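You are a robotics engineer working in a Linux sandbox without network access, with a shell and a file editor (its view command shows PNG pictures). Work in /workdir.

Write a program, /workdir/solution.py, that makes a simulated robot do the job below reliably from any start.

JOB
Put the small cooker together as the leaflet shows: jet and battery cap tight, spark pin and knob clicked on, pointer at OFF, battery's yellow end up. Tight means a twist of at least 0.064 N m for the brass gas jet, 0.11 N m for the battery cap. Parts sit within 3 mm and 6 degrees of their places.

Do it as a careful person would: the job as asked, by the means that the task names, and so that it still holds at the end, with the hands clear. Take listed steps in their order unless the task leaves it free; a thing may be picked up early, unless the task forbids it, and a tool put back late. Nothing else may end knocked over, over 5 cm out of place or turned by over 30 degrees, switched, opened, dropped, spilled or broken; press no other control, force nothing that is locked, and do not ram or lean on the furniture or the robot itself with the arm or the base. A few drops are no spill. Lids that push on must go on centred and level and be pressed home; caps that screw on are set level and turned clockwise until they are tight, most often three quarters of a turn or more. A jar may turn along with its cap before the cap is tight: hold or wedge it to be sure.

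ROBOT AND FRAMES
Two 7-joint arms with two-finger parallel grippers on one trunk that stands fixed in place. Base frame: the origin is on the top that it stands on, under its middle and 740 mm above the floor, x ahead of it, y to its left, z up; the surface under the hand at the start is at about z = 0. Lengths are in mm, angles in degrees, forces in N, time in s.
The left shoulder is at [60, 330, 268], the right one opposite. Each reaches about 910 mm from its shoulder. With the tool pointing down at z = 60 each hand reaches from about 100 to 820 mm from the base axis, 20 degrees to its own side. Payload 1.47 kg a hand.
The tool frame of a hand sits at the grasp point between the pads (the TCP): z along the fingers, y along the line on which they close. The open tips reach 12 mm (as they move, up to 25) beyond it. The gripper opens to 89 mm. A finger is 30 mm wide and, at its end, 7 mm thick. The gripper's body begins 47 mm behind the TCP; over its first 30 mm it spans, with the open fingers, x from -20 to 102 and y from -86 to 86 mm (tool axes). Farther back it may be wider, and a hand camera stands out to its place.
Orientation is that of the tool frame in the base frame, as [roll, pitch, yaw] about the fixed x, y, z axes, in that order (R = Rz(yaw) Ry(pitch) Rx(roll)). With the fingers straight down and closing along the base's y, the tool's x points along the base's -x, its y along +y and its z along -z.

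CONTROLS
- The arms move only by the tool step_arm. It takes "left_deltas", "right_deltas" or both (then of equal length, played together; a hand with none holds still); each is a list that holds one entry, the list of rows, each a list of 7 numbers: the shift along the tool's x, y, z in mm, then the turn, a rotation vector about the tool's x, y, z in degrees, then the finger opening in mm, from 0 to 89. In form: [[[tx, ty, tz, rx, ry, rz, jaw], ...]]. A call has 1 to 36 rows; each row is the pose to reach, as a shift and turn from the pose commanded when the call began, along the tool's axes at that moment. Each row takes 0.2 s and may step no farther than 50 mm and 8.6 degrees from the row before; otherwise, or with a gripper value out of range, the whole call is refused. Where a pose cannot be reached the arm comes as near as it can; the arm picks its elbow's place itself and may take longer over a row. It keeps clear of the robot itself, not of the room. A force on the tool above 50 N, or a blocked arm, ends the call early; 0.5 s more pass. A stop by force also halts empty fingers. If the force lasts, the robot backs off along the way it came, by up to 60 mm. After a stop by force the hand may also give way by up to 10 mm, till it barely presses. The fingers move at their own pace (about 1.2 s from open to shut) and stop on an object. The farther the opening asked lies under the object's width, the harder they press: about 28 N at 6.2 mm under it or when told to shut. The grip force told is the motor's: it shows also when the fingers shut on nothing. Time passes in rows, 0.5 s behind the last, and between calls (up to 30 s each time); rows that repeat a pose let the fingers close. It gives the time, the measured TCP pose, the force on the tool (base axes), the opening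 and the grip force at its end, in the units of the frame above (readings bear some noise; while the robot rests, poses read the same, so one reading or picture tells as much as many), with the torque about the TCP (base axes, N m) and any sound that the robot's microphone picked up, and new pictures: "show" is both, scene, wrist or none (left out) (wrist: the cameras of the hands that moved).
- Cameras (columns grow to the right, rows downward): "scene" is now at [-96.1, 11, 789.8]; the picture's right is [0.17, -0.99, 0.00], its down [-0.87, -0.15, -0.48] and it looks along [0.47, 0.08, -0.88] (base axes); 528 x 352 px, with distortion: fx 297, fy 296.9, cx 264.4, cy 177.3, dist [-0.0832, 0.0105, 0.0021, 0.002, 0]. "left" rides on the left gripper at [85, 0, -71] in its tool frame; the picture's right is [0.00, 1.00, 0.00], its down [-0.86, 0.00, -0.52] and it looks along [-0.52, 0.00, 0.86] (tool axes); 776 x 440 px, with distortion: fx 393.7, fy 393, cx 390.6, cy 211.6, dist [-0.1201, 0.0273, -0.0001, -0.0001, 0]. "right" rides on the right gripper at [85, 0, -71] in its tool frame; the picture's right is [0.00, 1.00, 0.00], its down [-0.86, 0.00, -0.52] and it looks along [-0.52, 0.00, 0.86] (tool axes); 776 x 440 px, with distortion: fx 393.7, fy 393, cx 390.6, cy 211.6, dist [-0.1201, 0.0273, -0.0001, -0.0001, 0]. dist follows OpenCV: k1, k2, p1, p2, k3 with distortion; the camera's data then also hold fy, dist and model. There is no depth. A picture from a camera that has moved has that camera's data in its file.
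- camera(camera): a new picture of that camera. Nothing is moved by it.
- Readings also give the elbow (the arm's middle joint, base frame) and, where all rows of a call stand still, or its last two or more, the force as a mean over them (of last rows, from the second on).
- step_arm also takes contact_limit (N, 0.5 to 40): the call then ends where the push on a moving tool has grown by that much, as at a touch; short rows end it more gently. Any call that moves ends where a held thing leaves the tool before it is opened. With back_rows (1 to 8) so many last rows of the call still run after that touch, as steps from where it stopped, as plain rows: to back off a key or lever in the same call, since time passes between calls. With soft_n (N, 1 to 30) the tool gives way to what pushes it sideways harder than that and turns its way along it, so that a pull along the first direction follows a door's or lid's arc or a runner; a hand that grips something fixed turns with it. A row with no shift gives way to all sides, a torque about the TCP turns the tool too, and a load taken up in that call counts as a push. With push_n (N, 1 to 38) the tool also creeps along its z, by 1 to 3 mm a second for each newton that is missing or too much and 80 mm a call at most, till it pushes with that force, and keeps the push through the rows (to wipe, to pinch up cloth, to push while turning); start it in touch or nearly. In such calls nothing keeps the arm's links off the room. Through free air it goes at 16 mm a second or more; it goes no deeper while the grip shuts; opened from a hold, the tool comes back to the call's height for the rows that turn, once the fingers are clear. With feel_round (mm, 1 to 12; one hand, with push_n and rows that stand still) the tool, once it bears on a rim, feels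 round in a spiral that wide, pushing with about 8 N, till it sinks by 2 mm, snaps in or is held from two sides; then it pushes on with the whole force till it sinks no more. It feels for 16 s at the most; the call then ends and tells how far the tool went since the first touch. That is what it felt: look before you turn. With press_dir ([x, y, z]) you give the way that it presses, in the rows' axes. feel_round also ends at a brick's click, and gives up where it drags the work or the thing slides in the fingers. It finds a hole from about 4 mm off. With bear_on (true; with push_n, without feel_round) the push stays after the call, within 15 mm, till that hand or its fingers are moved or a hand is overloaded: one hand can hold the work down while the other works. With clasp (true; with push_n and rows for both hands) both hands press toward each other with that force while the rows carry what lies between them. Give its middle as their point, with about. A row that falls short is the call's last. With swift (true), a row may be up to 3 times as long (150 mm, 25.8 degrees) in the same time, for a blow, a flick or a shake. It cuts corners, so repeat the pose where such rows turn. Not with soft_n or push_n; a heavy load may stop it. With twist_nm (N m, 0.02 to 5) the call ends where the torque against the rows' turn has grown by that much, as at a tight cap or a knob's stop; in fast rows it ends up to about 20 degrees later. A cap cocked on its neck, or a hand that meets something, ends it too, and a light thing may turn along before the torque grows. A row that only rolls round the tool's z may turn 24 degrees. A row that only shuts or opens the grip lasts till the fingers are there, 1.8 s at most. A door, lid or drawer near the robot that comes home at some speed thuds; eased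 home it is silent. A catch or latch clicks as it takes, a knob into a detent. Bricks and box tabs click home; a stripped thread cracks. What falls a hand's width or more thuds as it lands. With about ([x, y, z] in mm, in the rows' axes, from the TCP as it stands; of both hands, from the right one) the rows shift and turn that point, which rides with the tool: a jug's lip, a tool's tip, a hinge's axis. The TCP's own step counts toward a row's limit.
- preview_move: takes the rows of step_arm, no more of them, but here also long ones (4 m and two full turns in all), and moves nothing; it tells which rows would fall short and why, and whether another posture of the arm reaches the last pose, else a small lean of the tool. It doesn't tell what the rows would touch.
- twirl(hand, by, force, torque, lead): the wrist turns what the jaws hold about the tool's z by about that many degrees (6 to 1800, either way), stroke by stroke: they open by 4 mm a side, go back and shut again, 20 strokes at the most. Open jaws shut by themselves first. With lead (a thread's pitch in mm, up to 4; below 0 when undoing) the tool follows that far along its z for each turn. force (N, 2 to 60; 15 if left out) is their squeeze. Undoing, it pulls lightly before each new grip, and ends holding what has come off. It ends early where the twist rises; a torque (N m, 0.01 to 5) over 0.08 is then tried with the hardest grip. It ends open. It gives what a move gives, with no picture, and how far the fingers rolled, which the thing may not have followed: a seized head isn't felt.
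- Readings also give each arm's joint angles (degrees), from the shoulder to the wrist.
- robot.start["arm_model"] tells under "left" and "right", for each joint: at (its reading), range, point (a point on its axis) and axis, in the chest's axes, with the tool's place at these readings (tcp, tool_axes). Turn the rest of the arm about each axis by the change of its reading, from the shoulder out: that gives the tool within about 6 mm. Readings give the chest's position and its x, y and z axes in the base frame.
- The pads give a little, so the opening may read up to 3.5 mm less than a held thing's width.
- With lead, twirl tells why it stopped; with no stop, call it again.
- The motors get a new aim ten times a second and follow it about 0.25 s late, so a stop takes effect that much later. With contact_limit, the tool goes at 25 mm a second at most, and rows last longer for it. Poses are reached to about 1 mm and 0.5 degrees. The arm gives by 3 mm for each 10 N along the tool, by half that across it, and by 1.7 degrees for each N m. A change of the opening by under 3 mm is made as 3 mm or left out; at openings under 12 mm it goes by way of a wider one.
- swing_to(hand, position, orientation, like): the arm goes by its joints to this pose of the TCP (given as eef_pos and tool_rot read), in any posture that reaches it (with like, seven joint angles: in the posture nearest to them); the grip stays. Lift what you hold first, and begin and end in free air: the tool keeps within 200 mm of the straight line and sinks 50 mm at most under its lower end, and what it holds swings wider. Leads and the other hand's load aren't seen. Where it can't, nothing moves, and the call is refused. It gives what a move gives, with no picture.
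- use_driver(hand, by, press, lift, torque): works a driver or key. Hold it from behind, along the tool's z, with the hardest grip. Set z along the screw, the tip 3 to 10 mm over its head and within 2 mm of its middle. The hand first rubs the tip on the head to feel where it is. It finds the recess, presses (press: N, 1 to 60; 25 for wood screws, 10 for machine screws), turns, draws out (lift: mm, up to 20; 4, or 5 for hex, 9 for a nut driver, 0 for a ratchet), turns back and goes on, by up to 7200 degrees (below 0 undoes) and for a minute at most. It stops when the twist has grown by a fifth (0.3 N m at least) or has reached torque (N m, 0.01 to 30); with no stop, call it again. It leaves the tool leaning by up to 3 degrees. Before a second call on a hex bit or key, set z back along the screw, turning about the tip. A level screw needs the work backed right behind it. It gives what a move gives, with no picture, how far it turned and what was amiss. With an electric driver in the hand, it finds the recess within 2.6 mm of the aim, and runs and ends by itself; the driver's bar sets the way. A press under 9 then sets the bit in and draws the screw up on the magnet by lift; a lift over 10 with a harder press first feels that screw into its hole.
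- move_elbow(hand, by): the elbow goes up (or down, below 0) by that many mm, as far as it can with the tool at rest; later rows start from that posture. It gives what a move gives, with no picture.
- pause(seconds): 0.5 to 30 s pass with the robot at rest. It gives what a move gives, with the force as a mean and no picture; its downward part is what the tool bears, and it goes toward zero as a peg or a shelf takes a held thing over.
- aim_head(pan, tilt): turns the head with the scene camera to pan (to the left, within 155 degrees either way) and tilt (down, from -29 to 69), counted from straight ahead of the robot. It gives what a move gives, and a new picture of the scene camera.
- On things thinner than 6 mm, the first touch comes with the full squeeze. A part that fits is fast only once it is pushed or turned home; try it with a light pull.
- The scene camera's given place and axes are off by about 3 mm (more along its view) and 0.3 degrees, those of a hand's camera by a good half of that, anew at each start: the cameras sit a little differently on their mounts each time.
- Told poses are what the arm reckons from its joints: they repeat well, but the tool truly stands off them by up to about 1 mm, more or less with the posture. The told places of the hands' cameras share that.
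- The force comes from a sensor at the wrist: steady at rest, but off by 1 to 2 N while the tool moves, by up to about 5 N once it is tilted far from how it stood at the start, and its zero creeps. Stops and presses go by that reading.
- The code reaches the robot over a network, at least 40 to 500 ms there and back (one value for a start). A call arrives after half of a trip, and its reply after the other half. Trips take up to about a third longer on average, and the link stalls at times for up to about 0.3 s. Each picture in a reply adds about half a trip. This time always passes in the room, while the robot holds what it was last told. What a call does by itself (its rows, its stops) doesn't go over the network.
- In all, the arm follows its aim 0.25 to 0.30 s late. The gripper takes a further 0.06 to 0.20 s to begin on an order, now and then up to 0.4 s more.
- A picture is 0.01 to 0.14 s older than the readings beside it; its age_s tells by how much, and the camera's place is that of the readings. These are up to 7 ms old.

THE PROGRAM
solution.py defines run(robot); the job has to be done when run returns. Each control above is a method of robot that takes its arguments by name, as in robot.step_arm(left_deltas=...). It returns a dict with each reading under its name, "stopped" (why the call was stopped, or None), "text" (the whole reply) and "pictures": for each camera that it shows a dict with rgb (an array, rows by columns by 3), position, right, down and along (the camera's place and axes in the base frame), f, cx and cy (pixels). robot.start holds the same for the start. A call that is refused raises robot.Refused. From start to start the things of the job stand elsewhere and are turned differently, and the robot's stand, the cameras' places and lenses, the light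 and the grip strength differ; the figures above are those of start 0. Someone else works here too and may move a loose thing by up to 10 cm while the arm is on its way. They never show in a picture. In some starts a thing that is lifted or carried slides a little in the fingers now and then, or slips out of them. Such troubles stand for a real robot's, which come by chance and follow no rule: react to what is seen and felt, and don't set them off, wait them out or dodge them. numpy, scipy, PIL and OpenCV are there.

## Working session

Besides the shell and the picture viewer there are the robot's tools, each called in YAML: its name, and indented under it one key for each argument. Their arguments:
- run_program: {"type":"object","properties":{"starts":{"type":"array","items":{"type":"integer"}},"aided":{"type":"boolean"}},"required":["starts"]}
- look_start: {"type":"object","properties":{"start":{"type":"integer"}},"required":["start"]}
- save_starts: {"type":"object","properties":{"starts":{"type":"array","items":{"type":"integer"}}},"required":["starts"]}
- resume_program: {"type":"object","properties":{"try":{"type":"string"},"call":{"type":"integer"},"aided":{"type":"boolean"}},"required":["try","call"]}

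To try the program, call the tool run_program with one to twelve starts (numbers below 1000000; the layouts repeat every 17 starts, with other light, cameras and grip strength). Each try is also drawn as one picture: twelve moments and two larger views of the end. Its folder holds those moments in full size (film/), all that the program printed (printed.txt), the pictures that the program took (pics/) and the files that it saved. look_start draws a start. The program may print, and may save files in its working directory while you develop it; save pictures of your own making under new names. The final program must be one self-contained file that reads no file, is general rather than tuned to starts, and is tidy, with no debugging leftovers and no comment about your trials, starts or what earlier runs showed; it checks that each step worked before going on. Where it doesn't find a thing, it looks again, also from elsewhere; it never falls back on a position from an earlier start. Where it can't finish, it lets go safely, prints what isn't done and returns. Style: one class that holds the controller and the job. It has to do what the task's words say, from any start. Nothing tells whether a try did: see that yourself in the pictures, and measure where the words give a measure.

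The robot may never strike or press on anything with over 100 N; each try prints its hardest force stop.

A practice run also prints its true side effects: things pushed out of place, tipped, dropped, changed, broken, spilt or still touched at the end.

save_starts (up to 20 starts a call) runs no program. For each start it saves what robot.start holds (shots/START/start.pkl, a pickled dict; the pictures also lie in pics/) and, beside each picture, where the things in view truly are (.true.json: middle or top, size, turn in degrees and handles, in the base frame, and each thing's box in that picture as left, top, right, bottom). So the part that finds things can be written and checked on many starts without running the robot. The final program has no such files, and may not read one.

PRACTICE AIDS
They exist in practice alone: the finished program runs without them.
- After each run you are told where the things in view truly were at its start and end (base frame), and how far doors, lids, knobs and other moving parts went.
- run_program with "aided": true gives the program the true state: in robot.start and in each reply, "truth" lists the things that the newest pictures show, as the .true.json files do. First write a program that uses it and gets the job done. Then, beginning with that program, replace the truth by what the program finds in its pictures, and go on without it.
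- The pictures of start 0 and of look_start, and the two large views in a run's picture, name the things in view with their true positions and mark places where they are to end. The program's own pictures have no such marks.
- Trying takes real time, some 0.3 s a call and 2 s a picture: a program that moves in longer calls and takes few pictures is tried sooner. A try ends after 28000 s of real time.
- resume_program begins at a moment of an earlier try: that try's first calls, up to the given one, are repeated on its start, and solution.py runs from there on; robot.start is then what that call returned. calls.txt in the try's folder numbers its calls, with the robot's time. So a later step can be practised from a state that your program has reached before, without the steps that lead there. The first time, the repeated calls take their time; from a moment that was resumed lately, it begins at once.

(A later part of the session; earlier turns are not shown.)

```bash
cd /workdir/dev; cat p_head.py p_parts.py
```

```text
"""Puts the small cooker together in the order of its leaflet.

The hand cameras find each thing by fitting its shape to their pictures. Each part is gripped, lined up over its seat
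by sight and lowered by feel, then clicked on or screwed tight if it needs that, and looked at before the next step.
Lengths are in mm, angles in degrees, forces in N and torques in N m.
"""
from itertools import combinations
from types import SimpleNamespace

import cv2
import numpy as np
from numpy.linalg import inv
from scipy.sparse.csgraph import dijkstra
from scipy.spatial import KDTree
from scipy.spatial.transform import Rotation

HANDS = ('left', 'right')
OPEN = 89.0
UNFIT = 5000
# Seconds after which no new try at a step is begun.
STEP_TIME = 700
COLUMN_RADIUS, SHOULDER_RADIUS, ELBOW_RADIUS, OTHER_ARM_RADIUS = 62, 80, 117, 178
# Balls (x, y, z, radius) in the tool frame that hold the gripper and its camera.
HAND_HULL = np.array([[0, 0, -70, 54], [0, 50, -60, 40], [0, -50, -60, 40], [85, 0, -71, 24]], float)
# Way stations of an arm: distance and inward bearing from its shoulder, height, and the flip of its wrist.
STATIONS = ((300, 5, 240, 0), (430, 20, 240, 0), (210, 5, 210, 1), (210, 5, 210, -1))
JOINT_ROOM = np.array([45, 20, 30, 12, 12, 15, 20])
JOINT_WEIGHT = np.array([4, 4, 4, 15, 6, 6, 4])

GREY, BRASS, RED, BLACK, BLUE, MIRROR = range(6)
CANVAS = (900, 510)

# Heights of a tray's floor, of the cooker's deck, and of a part's foot while it is carried.
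TRAY_FLOOR, DECK, CARRY = 4, 70, 140
# Where a camera looks straight down from: first all over the table, then closer for what is still missing.
SURVEY = [(x, y, 420) for y, row in ((480, (220, 400)), (190, (400, 230)), (-380, (230, 400)), (-90, (400, 230)))
          for x in row]
CLOSE_LOOKS = [(x, y, 290) for y in range(-560, 700, 190) for x in (250, 420)]
LEVEL = np.eye(4)
DOWNWARD = np.array([[0, 1, 0], [1, 0, 0], [0, 0, -1]], float)


def jaws(width):
    """Both fingers and their links at an opening, in the tool frame."""
    tip = tip_reach(width)
    cuts = ((0, 0, 0), (0, 15, 7.5), (17, 15, 8.5), (17.5, 15, 13),
            (38, 15, 17), (50, 17, 27), (66, 17, 42), (66, 0, 0))
    return shape(*(loft([[(x, side * (width / 2 + y), tip - back) for x, y in ((-a, 0), (a, 0), (a, b), (-a, b))]
                         for back, a, b in cuts], BLACK, 50) for side in (1, -1)))


def hand_gap(tool, shut, opened, points):
    """How far the hand stays from points while it comes down to a pose and works between two openings."""
    x, y, z = carry(inv(tool), points).T
    tip, half = tip_reach(shut), opened / 2
    boxes = ((-15, 15, shut / 2, half + 8, tip), (-15, 15, shut / 2, half + 17, tip - 17),
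             (-15, 15, shut / 2, half + 27, tip - 38), (-17, 17, shut / 2, half + 42, tip - 46),
             (-45, 105, -86, 86, -47))
    return min(np.max([back - x, x - front, inner - np.abs(y), np.abs(y) - outer, z - end], axis=0).min()
               for back, front, inner, outer, end in boxes)


# ---------------------------------------------------------------- the cooker

# The body's frame has its origin under the middle of the well; OFF lies towards its y from the valve.
POST, VALVE, NECK = (0, 37.2), (140, -52), (140, 55)
CASE = rings([(9, 10), (9, 64.5), (6.6, DECK)], at=(45, 0), spread=(135.6, 95.6))
WELL_PIECES = (
    lathe([(47.8, 45), (47.8, 70), (46.4, 76), (44.8, 76), (44.8, 49.9), (10.1, 49.9), (9, 56.2), (0, 56.2), (0, 45)]),
    lathe([(0, 56.2), (3, 56.2), (3, 63.5), (2, 64.5), (0, 64.5)], BRASS, corners=16),
    lathe([(0, 50), (1.8, 50), (1.8, 61), (0, 61)], at=POST, corners=16))
VALVE_PIECES = (
    lathe([(0, 70), (8, 70), (8, 76.5), (6.4, 78), (0, 78)], at=VALVE, corners=24),
    lathe([(0, 78), (2.8, 78), (2.8, 89.2), (2, 90), (0, 90)], BRASS, at=VALVE, corners=16))
NECK_PIECE = lathe([(7.6, 70), (11.1, 70), (11.1, 76), (7.6, 76)], BLACK, at=NECK, corners=32)
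CASE_PIECE = loft(np.concatenate([CASE, rings([(47.8, DECK), (47.8, 10)])]), GREY, 6, 0.03)
TRAY = shape(loft(rings([(15, 0), (15, 13.7), (14, 13.7), (14, TRAY_FLOOR)], corners=16, spread=(109.7, 134.7)),
                  MIRROR, 4), period=180)
PRONG = [(72.3, 10), (82.5, 10), (82.5, 49.8), (34.3, 49.8), (34.3, 41.9), (72.3, 33.7)]
SOCKETS = {'well': shape(*WELL_PIECES), 'valve': shape(*VALVE_PIECES), 'neck': shape(NECK_PIECE)}

# All things, standing on their feet, in the order in which they are looked for.
SHAPES = {
    'body': shape(*WELL_PIECES, *VALVE_PIECES, NECK_PIECE, CASE_PIECE, period=360),
    'tray': TRAY,
    'other tray': TRAY,
    'pot stand': shape(
        lathe([(71.9, 0), (79.7, 0), (79.7, 10), (71.9, 10)], BLACK, corners=72),
        *(plate(PRONG, 4.5, BLACK, yaw, (76, 45)) for yaw in (45, 135, 225, 315)), period=90),
    'drip ring': shape(
        lathe([(48.9, 0), (70.2, 0), (70.2, 11.5), (68.7, 11.5), (68.7, 1), (50.7, 1), (50.7, 11.5), (48.9, 11.5)],
              corners=72)),
    'collar': shape(lathe([(8.6, 0), (26, 0), (26, 8), (8.6, 8.3)], RED)),
    'flame ring': shape(
        lathe([(10.8, 0), (23, 0), (23, 7), (29, 7), (29, 14.9), (25.6, 17.9), (21, 19), (10.8, 19.1)], BRASS)),
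    'burner cup': shape(
        lathe([(10.8, 0), (17, 0), (17, 29), (29.1, 29), (29.1, 41), (24.2, 41), (24.2, 34), (10.8, 34)])),
    'knob': shape(
        lathe([(0, 0), (18.9, 0), (18.8, 12), (0, 12)], BLACK),
        plate([(-18.5, 12), (18.5, 12), (18.3, 25), (17.4, 26.5), (-17.4, 26.5), (-18.3, 25)], 11.4, BLACK),
        plate([(2.2, 26.5), (16.6, 26.5), (16.6, 27), (2.2, 27)], 3.1, GREY), period=360),
    'battery cap': shape(
        lathe([(0, 21), (12, 21), (12, 0), (16.8, 0), (16.8, 18.6), (16, 23.4), (13, 24.6), (0, 25)], BLACK)),
    'crown': shape(
        lathe([(0, 0), (10, 0), (10, 7), (18.8, 7), (19.25, 13.8), (18.8, 15.1), (17.5, 16), (15, 16.5), (0, 17.5)],
              BLACK)),
    'battery': shape(
        lathe([(0, 0), (6.9, 0), (6.9, 33.6), (0, 33.6)], BLUE, corners=24),
        lathe([(0, 33.6), (6.9, 33.6), (6.9, 48.4), (0, 48.4)], BRASS, corners=24),
        lathe([(0, 48.4), (2.65, 48.4), (2.65, 50), (0, 50)], corners=16)),
    'jet': shape(
        lathe([(0, 0), (7.35, 0), (7.35, 12), (0, 12)], BRASS, corners=6),
        lathe([(0, 12), (6.75, 12), (6.75, 15), (3, 19), (0, 19)], BRASS, corners=24), period=60),
    'spark pin': shape(
        lathe([(0, 0), (5.8, 0), (5.8, 31), (5.3, 32.6), (3, 36), (0, 36)], corners=24),
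        lathe([(0, 36), (0.9, 36), (0.9, 43), (0, 43)], corners=16)),
}
DECK_SHAPE = shape(CASE_PIECE)
# What keeps two of the parts upright on their tray.
HOLDERS = {'battery': shape(lathe([(7.3, 0), (11.3, 0), (11.3, 14), (7.3, 14)], BLACK, corners=32)),
           'spark pin': shape(lathe([(0, 0), (1.8, 0), (1.8, 10), (0, 10)], corners=16))}
TRAYS = ('tray', 'other tray')
# What parts may stand on: its name, its middle and half sizes, and its height.
FLOORS = [(tray, (0, 0), (124, 149), TRAY_FLOOR) for tray in TRAYS]
FLOORS += [('body', (45, 0), (144, 104), DECK), ('body', (0, 0), (40, 40), 50)]
LEAST_RATING = dict.fromkeys(SHAPES, 0.42) | {
    'body': 0.3, 'spark pin': 0.38, 'battery': 0.35, 'tray': 0.55, 'other tray': 0.55, 'crown': 0.54,
    'battery cap': 0.51}
SURE_RATING = 0.6
LOOKALIKES = (('knob', 'battery cap', 'crown'), ('battery', 'jet'))


def step(base, at, seated, entered, rim, width, tips, rolls=(0,), offsets=((0, 0), (7, 0), (-7, 0)), backs=(7,),
         play=9, yaw=0, period=0, click=0, lead=0, twist=0):
    """One step of the leaflet.

    The part goes onto base, at a point of the body, turned by yaw and any number of periods. Its foot is at the height
    seated when it is home, under entered once it has found its way, and at rim at most when it has missed. The fingers
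    take it where it is width wide, with their tips that far above its foot, and stand open by play around it; the hand
    has one of the rolls against it, and one of the offsets, or it leans with the tips' low corners at one of the backs.
    It may need a force to click on, or have a thread, and rests a little higher until it is fast. Its holds are its
    poses in the tool frame, each with a cost."""
    reach = tip_reach(width)
    tools = [(8 * abs(x), pose_of([x, y, tips + reach], upright(0))) for x, y in offsets]
    tools += [(20 * lean + 60 * (back - 7),
               pose_of([-back, 0, tips - 1], upright(0) @ turn(1, -lean)) @ pose_of([-14, 0, -reach]))
              for back in backs for lean in (12, 22)]
    holds = [(cost, inv(spun(way) @ tool)) for cost, tool in tools for way in rolls]
    return SimpleNamespace(
        base=base, seat=pose_of([*at, seated], turn(2, yaw)), seated=seated, entered=entered, rim=rim,
        resting=seated + (1.5 if click else 2.5 * lead), width=width, tips=tips, play=play, holds=holds,
        period=period, click=click, lead=lead, twist=twist)


STEPS = {
    'jet': step('well', (0, 0), 57, 62.5, 65, 14.7, 3, [30], [(x, 0) for x in (0, 5, -5, 10, -10)], (7, 15),
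                lead=1, twist=0.1),
    'spark pin': step('well', POST, 50, 56, 62, 11.9, 11, [0], [(-11.5, 0)], (),
                      play=5.5, yaw=90, period=360, click=20),
    'burner cup': step('well', (0, 0), 50, 53, 77, 58, 29),
    'drip ring': step('well', (0, 0), 70, 73, 77, 4.5, 5, [0], [(0, 67.5), (0, -67.5)], ()),
    'flame ring': step('burner cup', (0, 0), 84, 86.4, 92, 57.5, 10),
    'crown': step('flame ring', (0, 0), 96, 99, 104, 37.6, 9),
    'collar': step('valve', VALVE, 70, 73.5, 91, 52, 2, play=8),
    'knob': step('valve', VALVE, 79.7, 85, 91, 12.1, 14.5, [0, 180], backs=(), yaw=90, period=360, click=22),
    'battery': step('neck', NECK, 40, 50, 77, 13.9, 38),
    'battery cap': step('neck', NECK, 70, 77.5, 91, 32.5, 12, lead=2, twist=0.17),
    'pot stand': step('drip ring', (0, 0), 70, 75, 83, 4.6, 40, [45], [(45, 0), (-45, 0)], (), play=12, period=90),
}
# Seen at a slant over a socket, a held part seems a little farther from the camera than it is.
SLANT_ERROR = pose_of([0.55, 0, 0])
FEEL_PATTERN = [np.zeros(3), *(1.1 * heading(np.arange(0, 360, 60))), *(2.3 * heading(np.arange(30, 390, 40)))]


def fallen(name, tilt):
    """A part that has fallen over by tilt, as a shape of its own with the part's pose in it."""
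    s, T = SHAPES[name], pose_of([0, 0, 0], turn(1, tilt))
    T[:3, 3] = -at_height(carry(T, s.middle), carry(T, s.points)[:, 2].min())
    form = shape(placed_piece(s, T), period=360 * (tilt < 180))
    form.part, form.holds = T, []
    return form


def lying(name, tilt, high, low):
    """A part that lies on its side, with its holds.

    The fingers take it at some heights along its axis: the high ones let it be stood up, the low ones only moved,
    as does a hold by its ends."""
    form, length = fallen(name, tilt), SHAPES[name].height

    def holds(along, width, yaw, aside=0):
        x, _, z = carry(form.part, np.array([0, 0, along]))
        return [inv(pose_of([x, aside, max(2, z - 8) + tip_reach(width)], upright(way))) for way in (yaw, yaw + 180)]

    form.holds, form.other_holds = ([(8 * abs(along - high[0]), hold) for along in heights
                                     for hold in holds(along, STEPS[name].width, 0)] for heights in (high, low))
    if tilt == 90:
        form.other_holds += [(300 + 8 * abs(y), hold) for y in (0, 11, -11)
                             for hold in holds(length / 2, length, 90, y)]
    return form


def upturned(name, tips):
    """A part that stands on its head. It is held as usual, but with the finger tips at that height.

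    The edges of its underside are faint, so its ratings get some credit."""
    form = fallen(name, 180)
    form.credit = 0.05
    form.other_holds = [(cost, hold @ pose_of([0, 0, STEPS[name].tips - tips])) for cost, hold in STEPS[name].holds]
    return form


UPTURNED = {name: upturned(name, tips)
            for name, tips in (('burner cup', 3), ('flame ring', 4), ('crown', 2.5), ('battery cap', 14))}
LYING = {
    'jet': [lying('jet', 90, [17.5], [6, -5])],
    'spark pin': [lying('spark pin', 90, [20, 28, 36], [12, 4, -5])],
    'burner cup': [lying('burner cup', tilt, [35, 43, 27], []) for tilt in (67.5, 84)],
    'battery': [lying('battery', 90, [28, 19, 38, 48], [10, 0])],
    'battery cap': [lying('battery cap', 90, [18, 25], [10, 0])],
}
# Where one hand passes an upturned part to the other.
MEETING = (360, 0, 260)
# Where in the body's frame a lying part is stood up again, with the hand level beside the deck.
DECK_EDGE = [pose_of([x, y, DECK], turn(2, yaw) @ turn(1, 5)) for x, y, yaws in (
    (-78, 83, (0, -45, -90)), (-78, -83, (0, 45, 90)), (85, 83, (-60, -90, -120)), (85, -83, (60, 90, 120)),
    (168, 0, (150, 180, 210))) for yaw in yaws]


def turns(place, period):
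    """A place turned by each period, or by small steps for a round thing."""
    return [place @ spun(yaw) for yaw in np.arange(0, 360, period or 15)]


def drawn_back(tool, by):
    """A tool's pose so much higher: back along its fingers, or straight up if they point sideways."""
    return tool @ pose_of([0, 0, by / tool[2, 2]]) if tool[2, 2] < -0.8 else raised(tool, by)


def above(tool, hold):
    """A tool's pose drawn back so far that the part that it holds so can be carried."""
    return drawn_back(tool, max(70, CARRY - (tool @ hold)[2, 3]) + 60 * (1 + tool[2, 2]))
```

```bash
cd /workdir/dev; TOP="{'fall':1,'burner cup':0,'drip ring':0,'flame ring':0,'crown':0,'pot stand':0}" ./mk; tail -3 ../solution.py
```

```text
    except Exception: log(traceback.format_exc()); print(traceback.format_exc()[-600:])
    print('done', len(c.done), 'calls', c.robot.n, 'elbow gap %.0f fold %.0f' % (c.robot.elbow - c.wall, c.robot.fold), 'real %.0f' % (time.time() - T0))
RESUME=''; STOP_AT=''
```

run_program:
  starts: [357,358,359,360,361,362,363,365,367,369,371,373]
  aided: true

```text
start 357: the program ran to its end; ended at 663 s after 340 calls; force stops 0; side effects: none; picture: runs/065_start357/film.png
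truly, at the start (base frame, mm): small cooker body middle [281.0, 82.0, 45.0], turned -87.0 degrees; burner cup middle [225.0, 508.0, 25.0], turned -27.0 degrees; drip ring middle [380.0, -249.0, 10.0], turned -102.0 degrees; brass flame ring middle [222.0, 401.0, 14.0], turned 79.0 degrees; burner crown middle [238.0, 327.0, 13.0], turned -92.0 degrees; round pot stand middle [387.0, 403.0, 29.0], turned -92.0 degrees; knob collar middle [223.0, -148.0, 9.0], turned -176.0 degrees; ignition battery middle [400.0, -371.0, 29.0], turned -102.0 degrees; brass gas jet middle [263.0, -341.0, 14.0], turned 78.0 degrees; spark pin middle [331.0, -356.0, 26.0], turned 78.0 degrees; flame knob middle [235.0, -259.0, 18.0], turned -52.0 degrees; battery cap middle [200.0, -328.0, 17.0], turned 78.0 degrees; leaflet middle [622.0, 71.0, 133.0], turned -87.0 degrees; fittings tray middle [320.0, -267.0, 9.0], turned -102.0 degrees; burner tray middle [341.0, 405.0, 7.0], turned -92.0 degrees
truly, at the end (base frame, mm): small cooker body middle [281.0, 82.0, 45.0], turned -87.0 degrees; burner cup middle [279.0, 140.0, 71.0], turned -86.0 degrees; drip ring middle [279.0, 141.0, 76.0], turned -89.0 degrees; brass flame ring middle [278.0, 139.0, 94.0], turned -176.0 degrees; burner crown middle [279.0, 139.0, 105.0], turned -131.0 degrees; round pot stand middle [279.0, 140.0, 95.0], turned -177.0 degrees; knob collar middle [223.0, -148.0, 9.0], turned -176.0 degrees; ignition battery middle [400.0, -371.0, 29.0], turned -102.0 degrees; brass gas jet middle [263.0, -341.0, 14.0], turned 78.0 degrees; spark pin middle [331.0, -356.0, 26.0], turned 78.0 degrees; flame knob middle [235.0, -259.0, 18.0], turned -52.0 degrees; battery cap middle [199.0, -328.0, 17.0], turned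 78.0 degrees; burner tray middle [341.0, 405.0, 7.0], turned -92.0 degrees; fittings tray middle [320.0, -267.0, 9.0], turned -102.0 degrees
burner cup tries 2 felt 0
drip ring tries 2 felt 0
flame ring tries 2 felt 0
crown tries 2 felt 0
pot stand tries 2 felt 0
done 5 calls 340 elbow gap 183 fold 174 real 913

start 358: the program ran to its end; ended at 580 s after 353 calls; force stops 0; side effects: none; picture: runs/065_start358/film.png
truly, at the start (base frame, mm): small cooker body middle [282.0, 131.0, 45.0], turned -84.0 degrees; burner cup middle [161.0, 584.0, 21.0], turned -49.0 degrees; drip ring middle [334.0, -160.0, 10.0], turned -87.0 degrees; brass flame ring middle [181.0, 435.0, 14.0], turned 69.0 degrees; burner crown middle [203.0, 358.0, 13.0], turned -90.0 degrees; round pot stand middle [348.0, 440.0, 29.0], turned -90.0 degrees; knob collar middle [195.0, -115.0, 9.0], turned -81.0 degrees; ignition battery middle [385.0, -272.0, 29.0], turned -87.0 degrees; brass gas jet middle [245.0, -279.0, 14.0], turned 93.0 degrees; spark pin middle [315.0, -276.0, 26.0], turned 93.0 degrees; flame knob middle [196.0, -206.0, 18.0], turned -37.0 degrees; battery cap middle [180.0, -282.0, 17.0], turned 93.0 degrees; fittings tray middle [281.0, -192.0, 9.0], turned -87.0 degrees; leaflet middle [576.0, 82.0, 133.0], turned -89.0 degrees; burner tray middle [303.0, 440.0, 7.0], turned -90.0 degrees
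truly, at the end (base frame, mm): small cooker body middle [282.0, 131.0, 45.0], turned -84.0 degrees; burner cup middle [277.0, 188.0, 71.0], turned -43.0 degrees; drip ring middle [276.0, 189.0, 76.0], turned -58.0 degrees; brass flame ring middle [277.0, 188.0, 94.0], turned 121.0 degrees; burner crown middle [276.0, 188.0, 105.0], turned -158.0 degrees; round pot stand middle [276.0, 189.0, 95.0], turned -175.0 degrees; knob collar middle [195.0, -115.0, 9.0], turned -81.0 degrees; ignition battery middle [385.0, -272.0, 29.0], turned -87.0 degrees; brass gas jet middle [245.0, -279.0, 14.0], turned 93.0 degrees; spark pin middle [315.0, -276.0, 26.0], turned 93.0 degrees; flame knob middle [196.0, -206.0, 18.0], turned -37.0 degrees; battery cap middle [180.0, -282.0, 17.0], turned 93.0 degrees; burner tray middle [303.0, 440.0, 7.0], turned -90.0 degrees; fittings tray middle [281.0, -192.0, 9.0], turned -87.0 degrees
burner cup tries 3 felt 0
drip ring tries 2 felt 0
flame ring tries 2 felt 0
crown tries 4 felt 0
pot stand tries 2 felt 0
done 5 calls 353 elbow gap 169 fold 169 real 914

start 359: the program ran to its end; ended at 621 s after 343 calls; force stops 0; side effects: none; picture: runs/065_start359/film.png
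truly, at the start (base frame, mm): small cooker body middle [303.0, 30.0, 45.0], turned -12.0 degrees; burner cup middle [146.0, 473.0, 21.0], turned 136.0 degrees; drip ring middle [408.0, -260.0, 10.0], turned -90.0 degrees; brass flame ring middle [235.0, 361.0, 14.0], turned -80.0 degrees; burner crown middle [247.0, 288.0, 13.0], turned -80.0 degrees; round pot stand middle [376.0, 393.0, 29.0], turned -80.0 degrees; knob collar middle [232.0, -213.0, 9.0], turned 165.0 degrees; ignition battery middle [453.0, -375.0, 29.0], turned -90.0 degrees; brass gas jet middle [313.0, -375.0, 14.0], turned 90.0 degrees; spark pin middle [383.0, -375.0, 26.0], turned 90.0 degrees; flame knob middle [238.0, -297.0, 18.0], turned -106.0 degrees; battery cap middle [248.0, -375.0, 17.0], turned 90.0 degrees; fittings tray middle [353.0, -290.0, 9.0], turned -90.0 degrees; leaflet middle [627.0, 60.0, 133.0], turned -91.0 degrees; burner tray middle [332.0, 386.0, 7.0], turned -80.0 degrees
truly, at the end (base frame, mm): small cooker body middle [303.0, 30.0, 45.0], turned -12.0 degrees; burner cup middle [246.0, 42.0, 71.0], turned 147.0 degrees; drip ring middle [246.0, 42.0, 76.0], turned -16.0 degrees; brass flame ring middle [246.0, 42.0, 94.0], turned -47.0 degrees; burner crown middle [245.0, 41.0, 105.0], turned -100.0 degrees; round pot stand middle [246.0, 41.0, 95.0], turned 168.0 degrees; knob collar middle [232.0, -213.0, 9.0], turned 165.0 degrees; ignition battery middle [453.0, -375.0, 29.0], turned -90.0 degrees; brass gas jet middle [313.0, -375.0, 14.0], turned 90.0 degrees; spark pin middle [383.0, -375.0, 26.0], turned 90.0 degrees; flame knob middle [238.0, -297.0, 18.0], turned -106.0 degrees; battery cap middle [248.0, -375.0, 17.0], turned 90.0 degrees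; burner tray middle [332.0, 386.0, 7.0], turned -80.0 degrees; fittings tray middle [353.0, -290.0, 9.0], turned -90.0 degrees
burner cup tries 3 felt 0
drip ring tries 2 felt 0
flame ring tries 2 felt 0
crown tries 2 felt 0
pot stand tries 2 felt 0
done 5 calls 343 elbow gap 236 fold 174 real 953

start 360: the program ran to its end; ended at 948 s after 442 calls; force stops 0; side effects: none; picture: runs/065_start360/film.png
truly, at the start (base frame, mm): small cooker body middle [285.0, -123.0, 45.0], turned -93.0 degrees; burner cup middle [132.0, 210.0, 21.0], turned 166.0 degrees; drip ring middle [385.0, -428.0, 10.0], turned -96.0 degrees; brass flame ring middle [218.0, 339.0, 12.0], turned 40.0 degrees; burner crown middle [253.0, 108.0, 13.0], turned -90.0 degrees; round pot stand middle [398.0, 190.0, 29.0], turned -90.0 degrees; knob collar middle [249.0, -372.0, 9.0], turned -96.0 degrees; ignition battery middle [418.0, -546.0, 29.0], turned -96.0 degrees; brass gas jet middle [279.0, -533.0, 14.0], turned 84.0 degrees; spark pin middle [349.0, -540.0, 26.0], turned 84.0 degrees; flame knob middle [241.0, -454.0, 18.0], turned -46.0 degrees; battery cap middle [214.0, -527.0, 17.0], turned 84.0 degrees; leaflet middle [616.0, -114.0, 133.0], turned -90.0 degrees; burner tray middle [353.0, 190.0, 7.0], turned -90.0 degrees
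truly, at the end (base frame, mm): small cooker body middle [285.0, -123.0, 45.0], turned -93.0 degrees; burner cup middle [289.0, -66.0, 71.0], turned 177.0 degrees; drip ring middle [290.0, -66.0, 76.0], turned -95.0 degrees; brass flame ring middle [289.0, -66.0, 94.0], turned 81.0 degrees; burner crown middle [290.0, -66.0, 105.0], turned -39.0 degrees; round pot stand middle [289.0, -65.0, 95.0], turned -93.0 degrees; knob collar middle [249.0, -372.0, 9.0], turned -96.0 degrees; ignition battery middle [418.0, -546.0, 29.0], turned -96.0 degrees; brass gas jet middle [279.0, -533.0, 14.0], turned 84.0 degrees; spark pin middle [349.0, -540.0, 26.0], turned 84.0 degrees; flame knob middle [241.0, -454.0, 18.0], turned -46.0 degrees; battery cap middle [214.0, -527.0, 17.0], turned 84.0 degrees; fittings tray middle [327.0, -452.0, 9.0], turned -96.0 degrees; burner tray middle [353.0, 190.0, 7.0], turned -90.0 degrees
burner cup tries 3 felt 0
drip ring tries 2 felt 0
flame ring tries 2 felt 0
wayup crown True 180
solution.py:991: UserWarning: Gimbal lock detected. Setting third angle to zero since it is not possible to uniquely determine all angles.
  while onward[at] >= 0 and self.hop(hand, stops[at], stops[onward[at]]):
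crown tries 5 felt 0
pot stand tries 2 felt 0
done 5 calls 442 elbow gap 380 fold 179 real 1624

start 361: the program ran to its end; ended at 1852 s after 888 calls; force stops 0; side effects: none; picture: runs/065_start361/film.png
truly, at the start (base frame, mm): small cooker body middle [320.0, 66.0, 45.0], turned -93.0 degrees; drip ring middle [408.0, -210.0, 10.0], turned -90.0 degrees; brass flame ring middle [255.0, 412.0, 14.0], turned 26.0 degrees; burner crown middle [253.0, 308.0, 13.0], turned -90.0 degrees; round pot stand middle [398.0, 390.0, 29.0], turned -90.0 degrees; knob collar middle [289.0, -166.0, 9.0], turned -113.0 degrees; ignition battery middle [453.0, -325.0, 29.0], turned -90.0 degrees; brass gas jet middle [313.0, -325.0, 14.0], turned 90.0 degrees; spark pin middle [383.0, -325.0, 26.0], turned 90.0 degrees; flame knob middle [268.0, -250.0, 18.0], turned -40.0 degrees; battery cap middle [248.0, -325.0, 17.0], turned 90.0 degrees; leaflet middle [621.0, 118.0, 133.0], turned -91.0 degrees; fittings tray middle [353.0, -240.0, 9.0], turned -90.0 degrees; burner tray middle [353.0, 390.0, 7.0], turned -90.0 degrees
truly, at the end (base frame, mm): small cooker body middle [320.0, 66.0, 45.0], turned -93.0 degrees; burner cup middle [60.0, 472.0, 24.0], turned -91.0 degrees; drip ring middle [323.0, 123.0, 76.0], turned -30.0 degrees; brass flame ring middle [321.0, 124.0, 60.0], turned -51.0 degrees; burner crown middle [320.0, 124.0, 73.0], turned 80.0 degrees; round pot stand middle [323.0, 123.0, 95.0], turned 177.0 degrees; knob collar middle [289.0, -166.0, 9.0], turned -113.0 degrees; ignition battery middle [453.0, -325.0, 29.0], turned -90.0 degrees; brass gas jet middle [313.0, -325.0, 14.0], turned 90.0 degrees; spark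 pin middle [383.0, -325.0, 26.0], turned 90.0 degrees; flame knob middle [268.0, -250.0, 18.0], turned -40.0 degrees; battery cap middle [248.0, -325.0, 17.0], turned 90.0 degrees; burner tray middle [353.0, 390.0, 7.0], turned -90.0 degrees; fittings tray middle [353.0, -240.0, 9.0], turned -90.0 degrees; leaflet middle [621.0, 118.0, 133.0], turned -91.0 degrees
FAILED the burner cup would not go into its place
drip ring tries 2 felt 0
FAILED the flame ring is not to be found
flame ring tries 2 felt 0
wayup crown True 158
slid crown [-1.1  0.3  2.7] 3
slid crown [-1.5  0.7  2. ] 3
FAILED the crown is not to be found
crown tries 5 felt 0
pot stand tries 2 felt 0
done 5 calls 888 elbow gap 214 fold 179 real 2189

start 362: the program ran to its end; ended at 708 s after 416 calls; force stops 0; side effects: none; picture: runs/065_start362/film.png
truly, at the start (base frame, mm): small cooker body middle [312.0, 97.0, 45.0], turned -15.0 degrees; burner cup middle [124.0, 553.0, 21.0], turned -43.0 degrees; drip ring middle [387.0, -180.0, 10.0], turned -85.0 degrees; brass flame ring middle [253.0, 432.0, 14.0], turned -90.0 degrees; burner crown middle [253.0, 358.0, 13.0], turned -90.0 degrees; round pot stand middle [398.0, 440.0, 29.0], turned -90.0 degrees; knob collar middle [222.0, -142.0, 9.0], turned 87.0 degrees; ignition battery middle [442.0, -291.0, 29.0], turned -85.0 degrees; brass gas jet middle [302.0, -303.0, 14.0], turned 95.0 degrees; spark pin middle [372.0, -297.0, 26.0], turned 95.0 degrees; flame knob middle [254.0, -255.0, 18.0], turned 13.0 degrees; battery cap middle [238.0, -309.0, 17.0], turned 95.0 degrees; fittings tray middle [335.0, -215.0, 9.0], turned -85.0 degrees; leaflet middle [628.0, 144.0, 133.0], turned -91.0 degrees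; burner tray middle [353.0, 440.0, 7.0], turned -90.0 degrees
truly, at the end (base frame, mm): small cooker body middle [312.0, 97.0, 45.0], turned -15.0 degrees; burner cup middle [257.0, 112.0, 71.0], turned 149.0 degrees; drip ring middle [257.0, 111.0, 76.0], turned -69.0 degrees; brass flame ring middle [257.0, 111.0, 94.0], turned -93.0 degrees; burner crown middle [257.0, 111.0, 105.0], turned -105.0 degrees; round pot stand middle [257.0, 112.0, 95.0], turned 165.0 degrees; knob collar middle [222.0, -142.0, 9.0], turned 87.0 degrees; brass gas jet middle [302.0, -303.0, 14.0], turned 95.0 degrees; spark pin middle [372.0, -297.0, 26.0], turned 95.0 degrees; flame knob middle [254.0, -255.0, 18.0], turned 13.0 degrees; battery cap middle [238.0, -309.0, 17.0], turned 95.0 degrees; burner tray middle [353.0, 440.0, 7.0], turned -90.0 degrees; fittings tray middle [335.0, -215.0, 9.0], turned -85.0 degrees
burner cup tries 3 felt 0
drip ring tries 2 felt 0
flame ring tries 2 felt 0
crown tries 3 felt 0
pot stand tries 2 felt 0
done 5 calls 416 elbow gap 135 fold 178 real 1021

start 363: the program ran to its end; ended at 907 s after 458 calls; force stops 0; side effects: none; picture: runs/065_start363/film.png
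truly, at the start (base frame, mm): small cooker body middle [262.0, 134.0, 45.0], turned -170.0 degrees; burner cup middle [62.0, 485.0, 21.0], turned -150.0 degrees; drip ring middle [408.0, -110.0, 10.0], turned -90.0 degrees; brass flame ring middle [253.0, 482.0, 14.0], turned -90.0 degrees; burner crown middle [253.0, 408.0, 13.0], turned -90.0 degrees; round pot stand middle [398.0, 490.0, 29.0], turned -90.0 degrees; ignition battery middle [453.0, -225.0, 29.0], turned -90.0 degrees; spark pin middle [383.0, -225.0, 26.0], turned 90.0 degrees; flame knob middle [283.0, -152.0, 18.0], turned 39.0 degrees; leaflet middle [618.0, 185.0, 133.0], turned -90.0 degrees; burner tray middle [353.0, 490.0, 7.0], turned -90.0 degrees; fittings tray middle [353.0, -140.0, 9.0], turned -90.0 degrees
truly, at the end (base frame, mm): small cooker body middle [262.0, 134.0, 45.0], turned -170.0 degrees; burner cup middle [318.0, 144.0, 71.0], turned 32.0 degrees; drip ring middle [319.0, 144.0, 76.0], turned -76.0 degrees; brass flame ring middle [319.0, 144.0, 94.0], turned -140.0 degrees; burner crown middle [318.0, 144.0, 105.0], turned -38.0 degrees; round pot stand middle [319.0, 145.0, 95.0], turned -170.0 degrees; knob collar middle [242.0, -74.0, 9.0], turned -1.0 degrees; ignition battery middle [453.0, -225.0, 29.0], turned -90.0 degrees; flame knob middle [283.0, -152.0, 18.0], turned 39.0 degrees; battery cap middle [248.0, -225.0, 17.0], turned 90.0 degrees; burner tray middle [353.0, 490.0, 7.0], turned -90.0 degrees; fittings tray middle [353.0, -140.0, 9.0], turned -90.0 degrees; leaflet middle [618.0, 185.0, 133.0], turned -90.0 degrees
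burner cup tries 4 felt 0
drip ring tries 2 felt 0
flame ring tries 3 felt 0
crown tries 2 felt 0
pot stand tries 2 felt 0
done 5 calls 458 elbow gap 130 fold 178 real 1212

start 365: the program ran to its end; ended at 2180 s after 1182 calls; force stops 0; side effects: none; picture: runs/065_start365/film.png
truly, at the start (base frame, mm): small cooker body middle [215.0, 16.0, 45.0], turned -86.0 degrees; burner cup middle [72.0, 467.0, 21.0], turned 91.0 degrees; drip ring middle [332.0, -280.0, 10.0], turned -89.0 degrees; brass flame ring middle [180.0, 342.0, 14.0], turned 150.0 degrees; burner crown middle [200.0, 265.0, 13.0], turned -90.0 degrees; round pot stand middle [344.0, 348.0, 29.0], turned -90.0 degrees; knob collar middle [192.0, -240.0, 9.0], turned -89.0 degrees; ignition battery middle [379.0, -395.0, 29.0], turned -89.0 degrees; brass gas jet middle [239.0, -396.0, 14.0], turned 91.0 degrees; spark pin middle [309.0, -396.0, 26.0], turned 91.0 degrees; flame knob middle [223.0, -306.0, 18.0], turned 100.0 degrees; battery cap middle [174.0, -397.0, 17.0], turned 91.0 degrees; leaflet middle [570.0, -36.0, 133.0], turned -88.0 degrees; fittings tray middle [278.0, -311.0, 9.0], turned -89.0 degrees; burner tray middle [299.0, 348.0, 7.0], turned -90.0 degrees
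truly, at the end (base frame, mm): small cooker body middle [215.0, 16.0, 45.0], turned -86.0 degrees; burner cup middle [-50.0, 481.0, 21.0], turned 118.0 degrees; drip ring middle [211.0, 74.0, 76.0], turned 33.0 degrees; brass flame ring middle [212.0, 73.0, 60.0], turned 19.0 degrees; burner crown middle [212.0, 73.0, 73.0], turned -158.0 degrees; round pot stand middle [212.0, 73.0, 95.0], turned -177.0 degrees; knob collar middle [192.0, -240.0, 9.0], turned -89.0 degrees; ignition battery middle [379.0, -395.0, 29.0], turned -89.0 degrees; brass gas jet middle [239.0, -396.0, 14.0], turned 91.0 degrees; spark pin middle [309.0, -396.0, 26.0], turned 91.0 degrees; flame knob middle [223.0, -306.0, 18.0], turned 100.0 degrees; battery cap middle [174.0, -397.0, 17.0], turned 91.0 degrees; burner tray middle [299.0, 348.0, 7.0], turned -90.0 degrees; fittings tray middle [278.0, -311.0, 9.0], turned -89.0 degrees
FAILED the burner cup is not to be found
drip ring tries 2 felt 0
FAILED the flame ring would not go into its place
flame ring tries 3 felt 0
slid crown [-0.4  0.2  4.7] 0
FAILED the crown would not go into its place
crown tries 12 felt 0
pot stand tries 2 felt 0
done 5 calls 1182 elbow gap 249 fold 177 real 3058

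start 367: the program ran to its end; ended at 522 s after 294 calls; force stops 0; side effects: none; picture: runs/065_start367/film.png
truly, at the start (base frame, mm): small cooker body middle [307.0, -127.0, 45.0], turned 22.0 degrees; burner cup middle [253.0, 268.0, 25.0], turned -90.0 degrees; drip ring middle [371.0, -394.0, 10.0], turned 74.0 degrees; brass flame ring middle [88.0, 200.0, 10.0], turned 180.0 degrees; burner crown middle [253.0, 108.0, 13.0], turned -90.0 degrees; round pot stand middle [398.0, 190.0, 29.0], turned -90.0 degrees; knob collar middle [231.0, -370.0, 9.0], turned 102.0 degrees; ignition battery middle [447.0, -531.0, 29.0], turned -92.0 degrees; brass gas jet middle [308.0, -527.0, 14.0], turned 88.0 degrees; spark pin middle [378.0, -529.0, 26.0], turned 88.0 degrees; flame knob middle [224.0, -450.0, 18.0], turned 49.0 degrees; battery cap middle [243.0, -525.0, 17.0], turned 88.0 degrees; leaflet middle [618.0, -115.0, 133.0], turned -90.0 degrees; burner tray middle [353.0, 190.0, 7.0], turned -90.0 degrees
truly, at the end (base frame, mm): small cooker body middle [307.0, -127.0, 45.0], turned 22.0 degrees; burner cup middle [254.0, -149.0, 71.0], turned -75.0 degrees; drip ring middle [254.0, -149.0, 76.0], turned 164.0 degrees; brass flame ring middle [254.0, -148.0, 94.0], turned -128.0 degrees; burner crown middle [255.0, -148.0, 105.0], turned -88.0 degrees; round pot stand middle [255.0, -149.0, 95.0], turned -158.0 degrees; knob collar middle [231.0, -370.0, 9.0], turned 102.0 degrees; ignition battery middle [447.0, -531.0, 29.0], turned -92.0 degrees; brass gas jet middle [308.0, -527.0, 14.0], turned 88.0 degrees; spark pin middle [378.0, -529.0, 26.0], turned 88.0 degrees; flame knob middle [224.0, -450.0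, 18.0], turned 49.0 degrees; battery cap middle [243.0, -525.0, 17.0], turned 88.0 degrees; fittings tray middle [350.0, -443.0, 9.0], turned -92.0 degrees; burner tray middle [353.0, 190.0, 7.0], turned -90.0 degrees
burner cup tries 2 felt 0
drip ring tries 2 felt 0
flame ring tries 2 felt 0
crown tries 2 felt 0
pot stand tries 2 felt 0
done 5 calls 294 elbow gap 311 fold 178 real 826

start 369: the program ran to its end; ended at 614 s after 363 calls; force stops 0; side effects: none; picture: runs/065_start369/film.png
truly, at the start (base frame, mm): small cooker body middle [248.0, 85.0, 45.0], turned -171.0 degrees; drip ring middle [358.0, -210.0, 10.0], turned -90.0 degrees; brass flame ring middle [197.0, 398.0, 14.0], turned -90.0 degrees; burner crown middle [197.0, 324.0, 13.0], turned -90.0 degrees; round pot stand middle [342.0, 405.0, 29.0], turned -90.0 degrees; knob collar middle [182.0, -160.0, 9.0], turned 24.0 degrees; ignition battery middle [403.0, -325.0, 29.0], turned -90.0 degrees; brass gas jet middle [263.0, -325.0, 14.0], turned 90.0 degrees; spark pin middle [333.0, -325.0, 26.0], turned 90.0 degrees; flame knob middle [218.0, -250.0, 18.0], turned -40.0 degrees; battery cap middle [198.0, -325.0, 17.0], turned 90.0 degrees; leaflet middle [571.0, 72.0, 133.0], turned -92.0 degrees; fittings tray middle [303.0, -240.0, 9.0], turned -90.0 degrees; burner tray middle [297.0, 405.0, 7.0], turned -90.0 degrees
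truly, at the end (base frame, mm): small cooker body middle [248.0, 85.0, 45.0], turned -171.0 degrees; burner cup middle [305.0, 95.0, 71.0], turned -101.0 degrees; drip ring middle [306.0, 94.0, 76.0], turned -37.0 degrees; brass flame ring middle [305.0, 94.0, 94.0], turned -13.0 degrees; burner crown middle [305.0, 94.0, 105.0], turned -25.0 degrees; round pot stand middle [306.0, 94.0, 95.0], turned -171.0 degrees; knob collar middle [182.0, -160.0, 9.0], turned 23.0 degrees; ignition battery middle [403.0, -325.0, 29.0], turned -90.0 degrees; brass gas jet middle [263.0, -325.0, 14.0], turned 90.0 degrees; spark pin middle [333.0, -325.0, 26.0], turned 90.0 degrees; flame knob middle [218.0, -250.0, 18.0], turned -40.0 degrees; battery cap middle [198.0, -325.0, 17.0], turned 90.0 degrees; burner tray middle [297.0, 405.0, 7.0], turned -90.0 degrees; fittings tray middle [303.0, -240.0, 9.0], turned -90.0 degrees
burner cup tries 3 felt 0
drip ring tries 5 felt 0
flame ring tries 2 felt 0
crown tries 2 felt 0
pot stand tries 2 felt 0
done 5 calls 363 elbow gap 145 fold 175 real 931

start 371: the program ran to its end; ended at 538 s after 326 calls; force stops 0; side effects: none; picture: runs/065_start371/film.png
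truly, at the start (base frame, mm): small cooker body middle [357.0, 166.0, 45.0], turned 97.0 degrees; burner cup middle [85.0, 641.0, 21.0], turned 64.0 degrees; drip ring middle [408.0, -126.0, 10.0], turned -90.0 degrees; brass flame ring middle [62.0, 506.0, 10.0], turned -178.0 degrees; burner crown middle [253.0, 408.0, 13.0], turned -90.0 degrees; round pot stand middle [398.0, 490.0, 29.0], turned -90.0 degrees; knob collar middle [289.0, -90.0, 9.0], turned 48.0 degrees; ignition battery middle [454.0, -241.0, 29.0], turned -90.0 degrees; spark pin middle [384.0, -242.0, 26.0], turned 90.0 degrees; flame knob middle [231.0, -178.0, 18.0], turned 108.0 degrees; battery cap middle [249.0, -242.0, 17.0], turned 90.0 degrees; leaflet middle [626.0, 173.0, 133.0], turned -89.0 degrees; burner tray middle [353.0, 490.0, 7.0], turned -90.0 degrees; fittings tray middle [353.0, -157.0, 9.0], turned -90.0 degrees
truly, at the end (base frame, mm): small cooker body middle [357.0, 166.0, 45.0], turned 97.0 degrees; burner cup middle [364.0, 109.0, 71.0], turned 19.0 degrees; drip ring middle [364.0, 109.0, 76.0], turned -75.0 degrees; brass flame ring middle [364.0, 109.0, 94.0], turned 59.0 degrees; burner crown middle [364.0, 109.0, 105.0], turned 87.0 degrees; round pot stand middle [364.0, 110.0, 95.0], turned -173.0 degrees; knob collar middle [289.0, -90.0, 9.0], turned 48.0 degrees; burner tray middle [353.0, 490.0, 7.0], turned -90.0 degrees; fittings tray middle [353.0, -157.0, 9.0], turned -90.0 degrees; leaflet middle [626.0, 173.0, 133.0], turned -89.0 degrees
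solution.py:991: UserWarning: Gimbal lock detected. Setting third angle to zero since it is not possible to uniquely determine all angles.
  while onward[at] >= 0 and self.hop(hand, stops[at], stops[onward[at]]):
burner cup tries 3 felt 0
drip ring tries 2 felt 0
flame ring tries 2 felt 0
crown tries 2 felt 0
pot stand tries 2 felt 0
done 5 calls 326 elbow gap 128 fold 178 real 822

start 373: the program ran to its end; ended at 940 s after 492 calls; force stops 0; side effects: none; picture: runs/065_start373/film.png
truly, at the start (base frame, mm): small cooker body middle [274.0, -15.0, 45.0], turned -170.0 degrees; burner cup middle [221.0, 435.0, 21.0], turned 137.0 degrees; drip ring middle [406.0, -308.0, 10.0], turned -91.0 degrees; brass flame ring middle [219.0, 319.0, 14.0], turned -73.0 degrees; burner crown middle [214.0, 203.0, 13.0], turned -94.0 degrees; round pot stand middle [364.0, 275.0, 29.0], turned -94.0 degrees; knob collar middle [241.0, -243.0, 9.0], turned -73.0 degrees; ignition battery middle [449.0, -424.0, 29.0], turned -91.0 degrees; brass gas jet middle [309.0, -422.0, 14.0], turned 89.0 degrees; spark pin middle [379.0, -423.0, 26.0], turned 89.0 degrees; flame knob middle [223.0, -361.0, 18.0], turned 159.0 degrees; battery cap middle [244.0, -421.0, 17.0], turned 89.0 degrees; leaflet middle [620.0, 114.0, 133.0], turned -92.0 degrees; fittings tray middle [351.0, -337.0, 9.0], turned -91.0 degrees; burner tray middle [319.0, 278.0, 7.0], turned -94.0 degrees
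truly, at the end (base frame, mm): small cooker body middle [274.0, -15.0, 45.0], turned -170.0 degrees; burner cup middle [331.0, -5.0, 71.0], turned 121.0 degrees; drip ring middle [331.0, -4.0, 76.0], turned -81.0 degrees; brass flame ring middle [331.0, -5.0, 94.0], turned -129.0 degrees; burner crown middle [331.0, -6.0, 105.0], turned -41.0 degrees; round pot stand middle [332.0, -4.0, 95.0], turned -170.0 degrees; knob collar middle [241.0, -243.0, 9.0], turned -73.0 degrees; ignition battery middle [449.0, -424.0, 29.0], turned -91.0 degrees; brass gas jet middle [309.0, -422.0, 14.0], turned 89.0 degrees; spark pin middle [379.0, -423.0, 26.0], turned 89.0 degrees; flame knob middle [223.0, -361.0, 18.0], turned 159.0 degrees; battery cap middle [244.0, -421.0, 17.0], turned 89.0 degrees; fittings tray middle [351.0, -337.0, 9.0], turned -91.0 degrees; burner tray middle [319.0, 278.0, 7.0], turned -94.0 degrees; leaflet middle [620.0, 114.0, 133.0], turned -92.0 degrees
burner cup tries 2 felt 0
drip ring tries 3 felt 0
flame ring tries 2 felt 0
wayup crown True 180
crown tries 8 felt 0
slid pot stand [ 0.4 -0.2  7.1] 3
pot stand tries 2 felt 0
done 5 calls 492 elbow gap 298 fold 178 real 1601
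```

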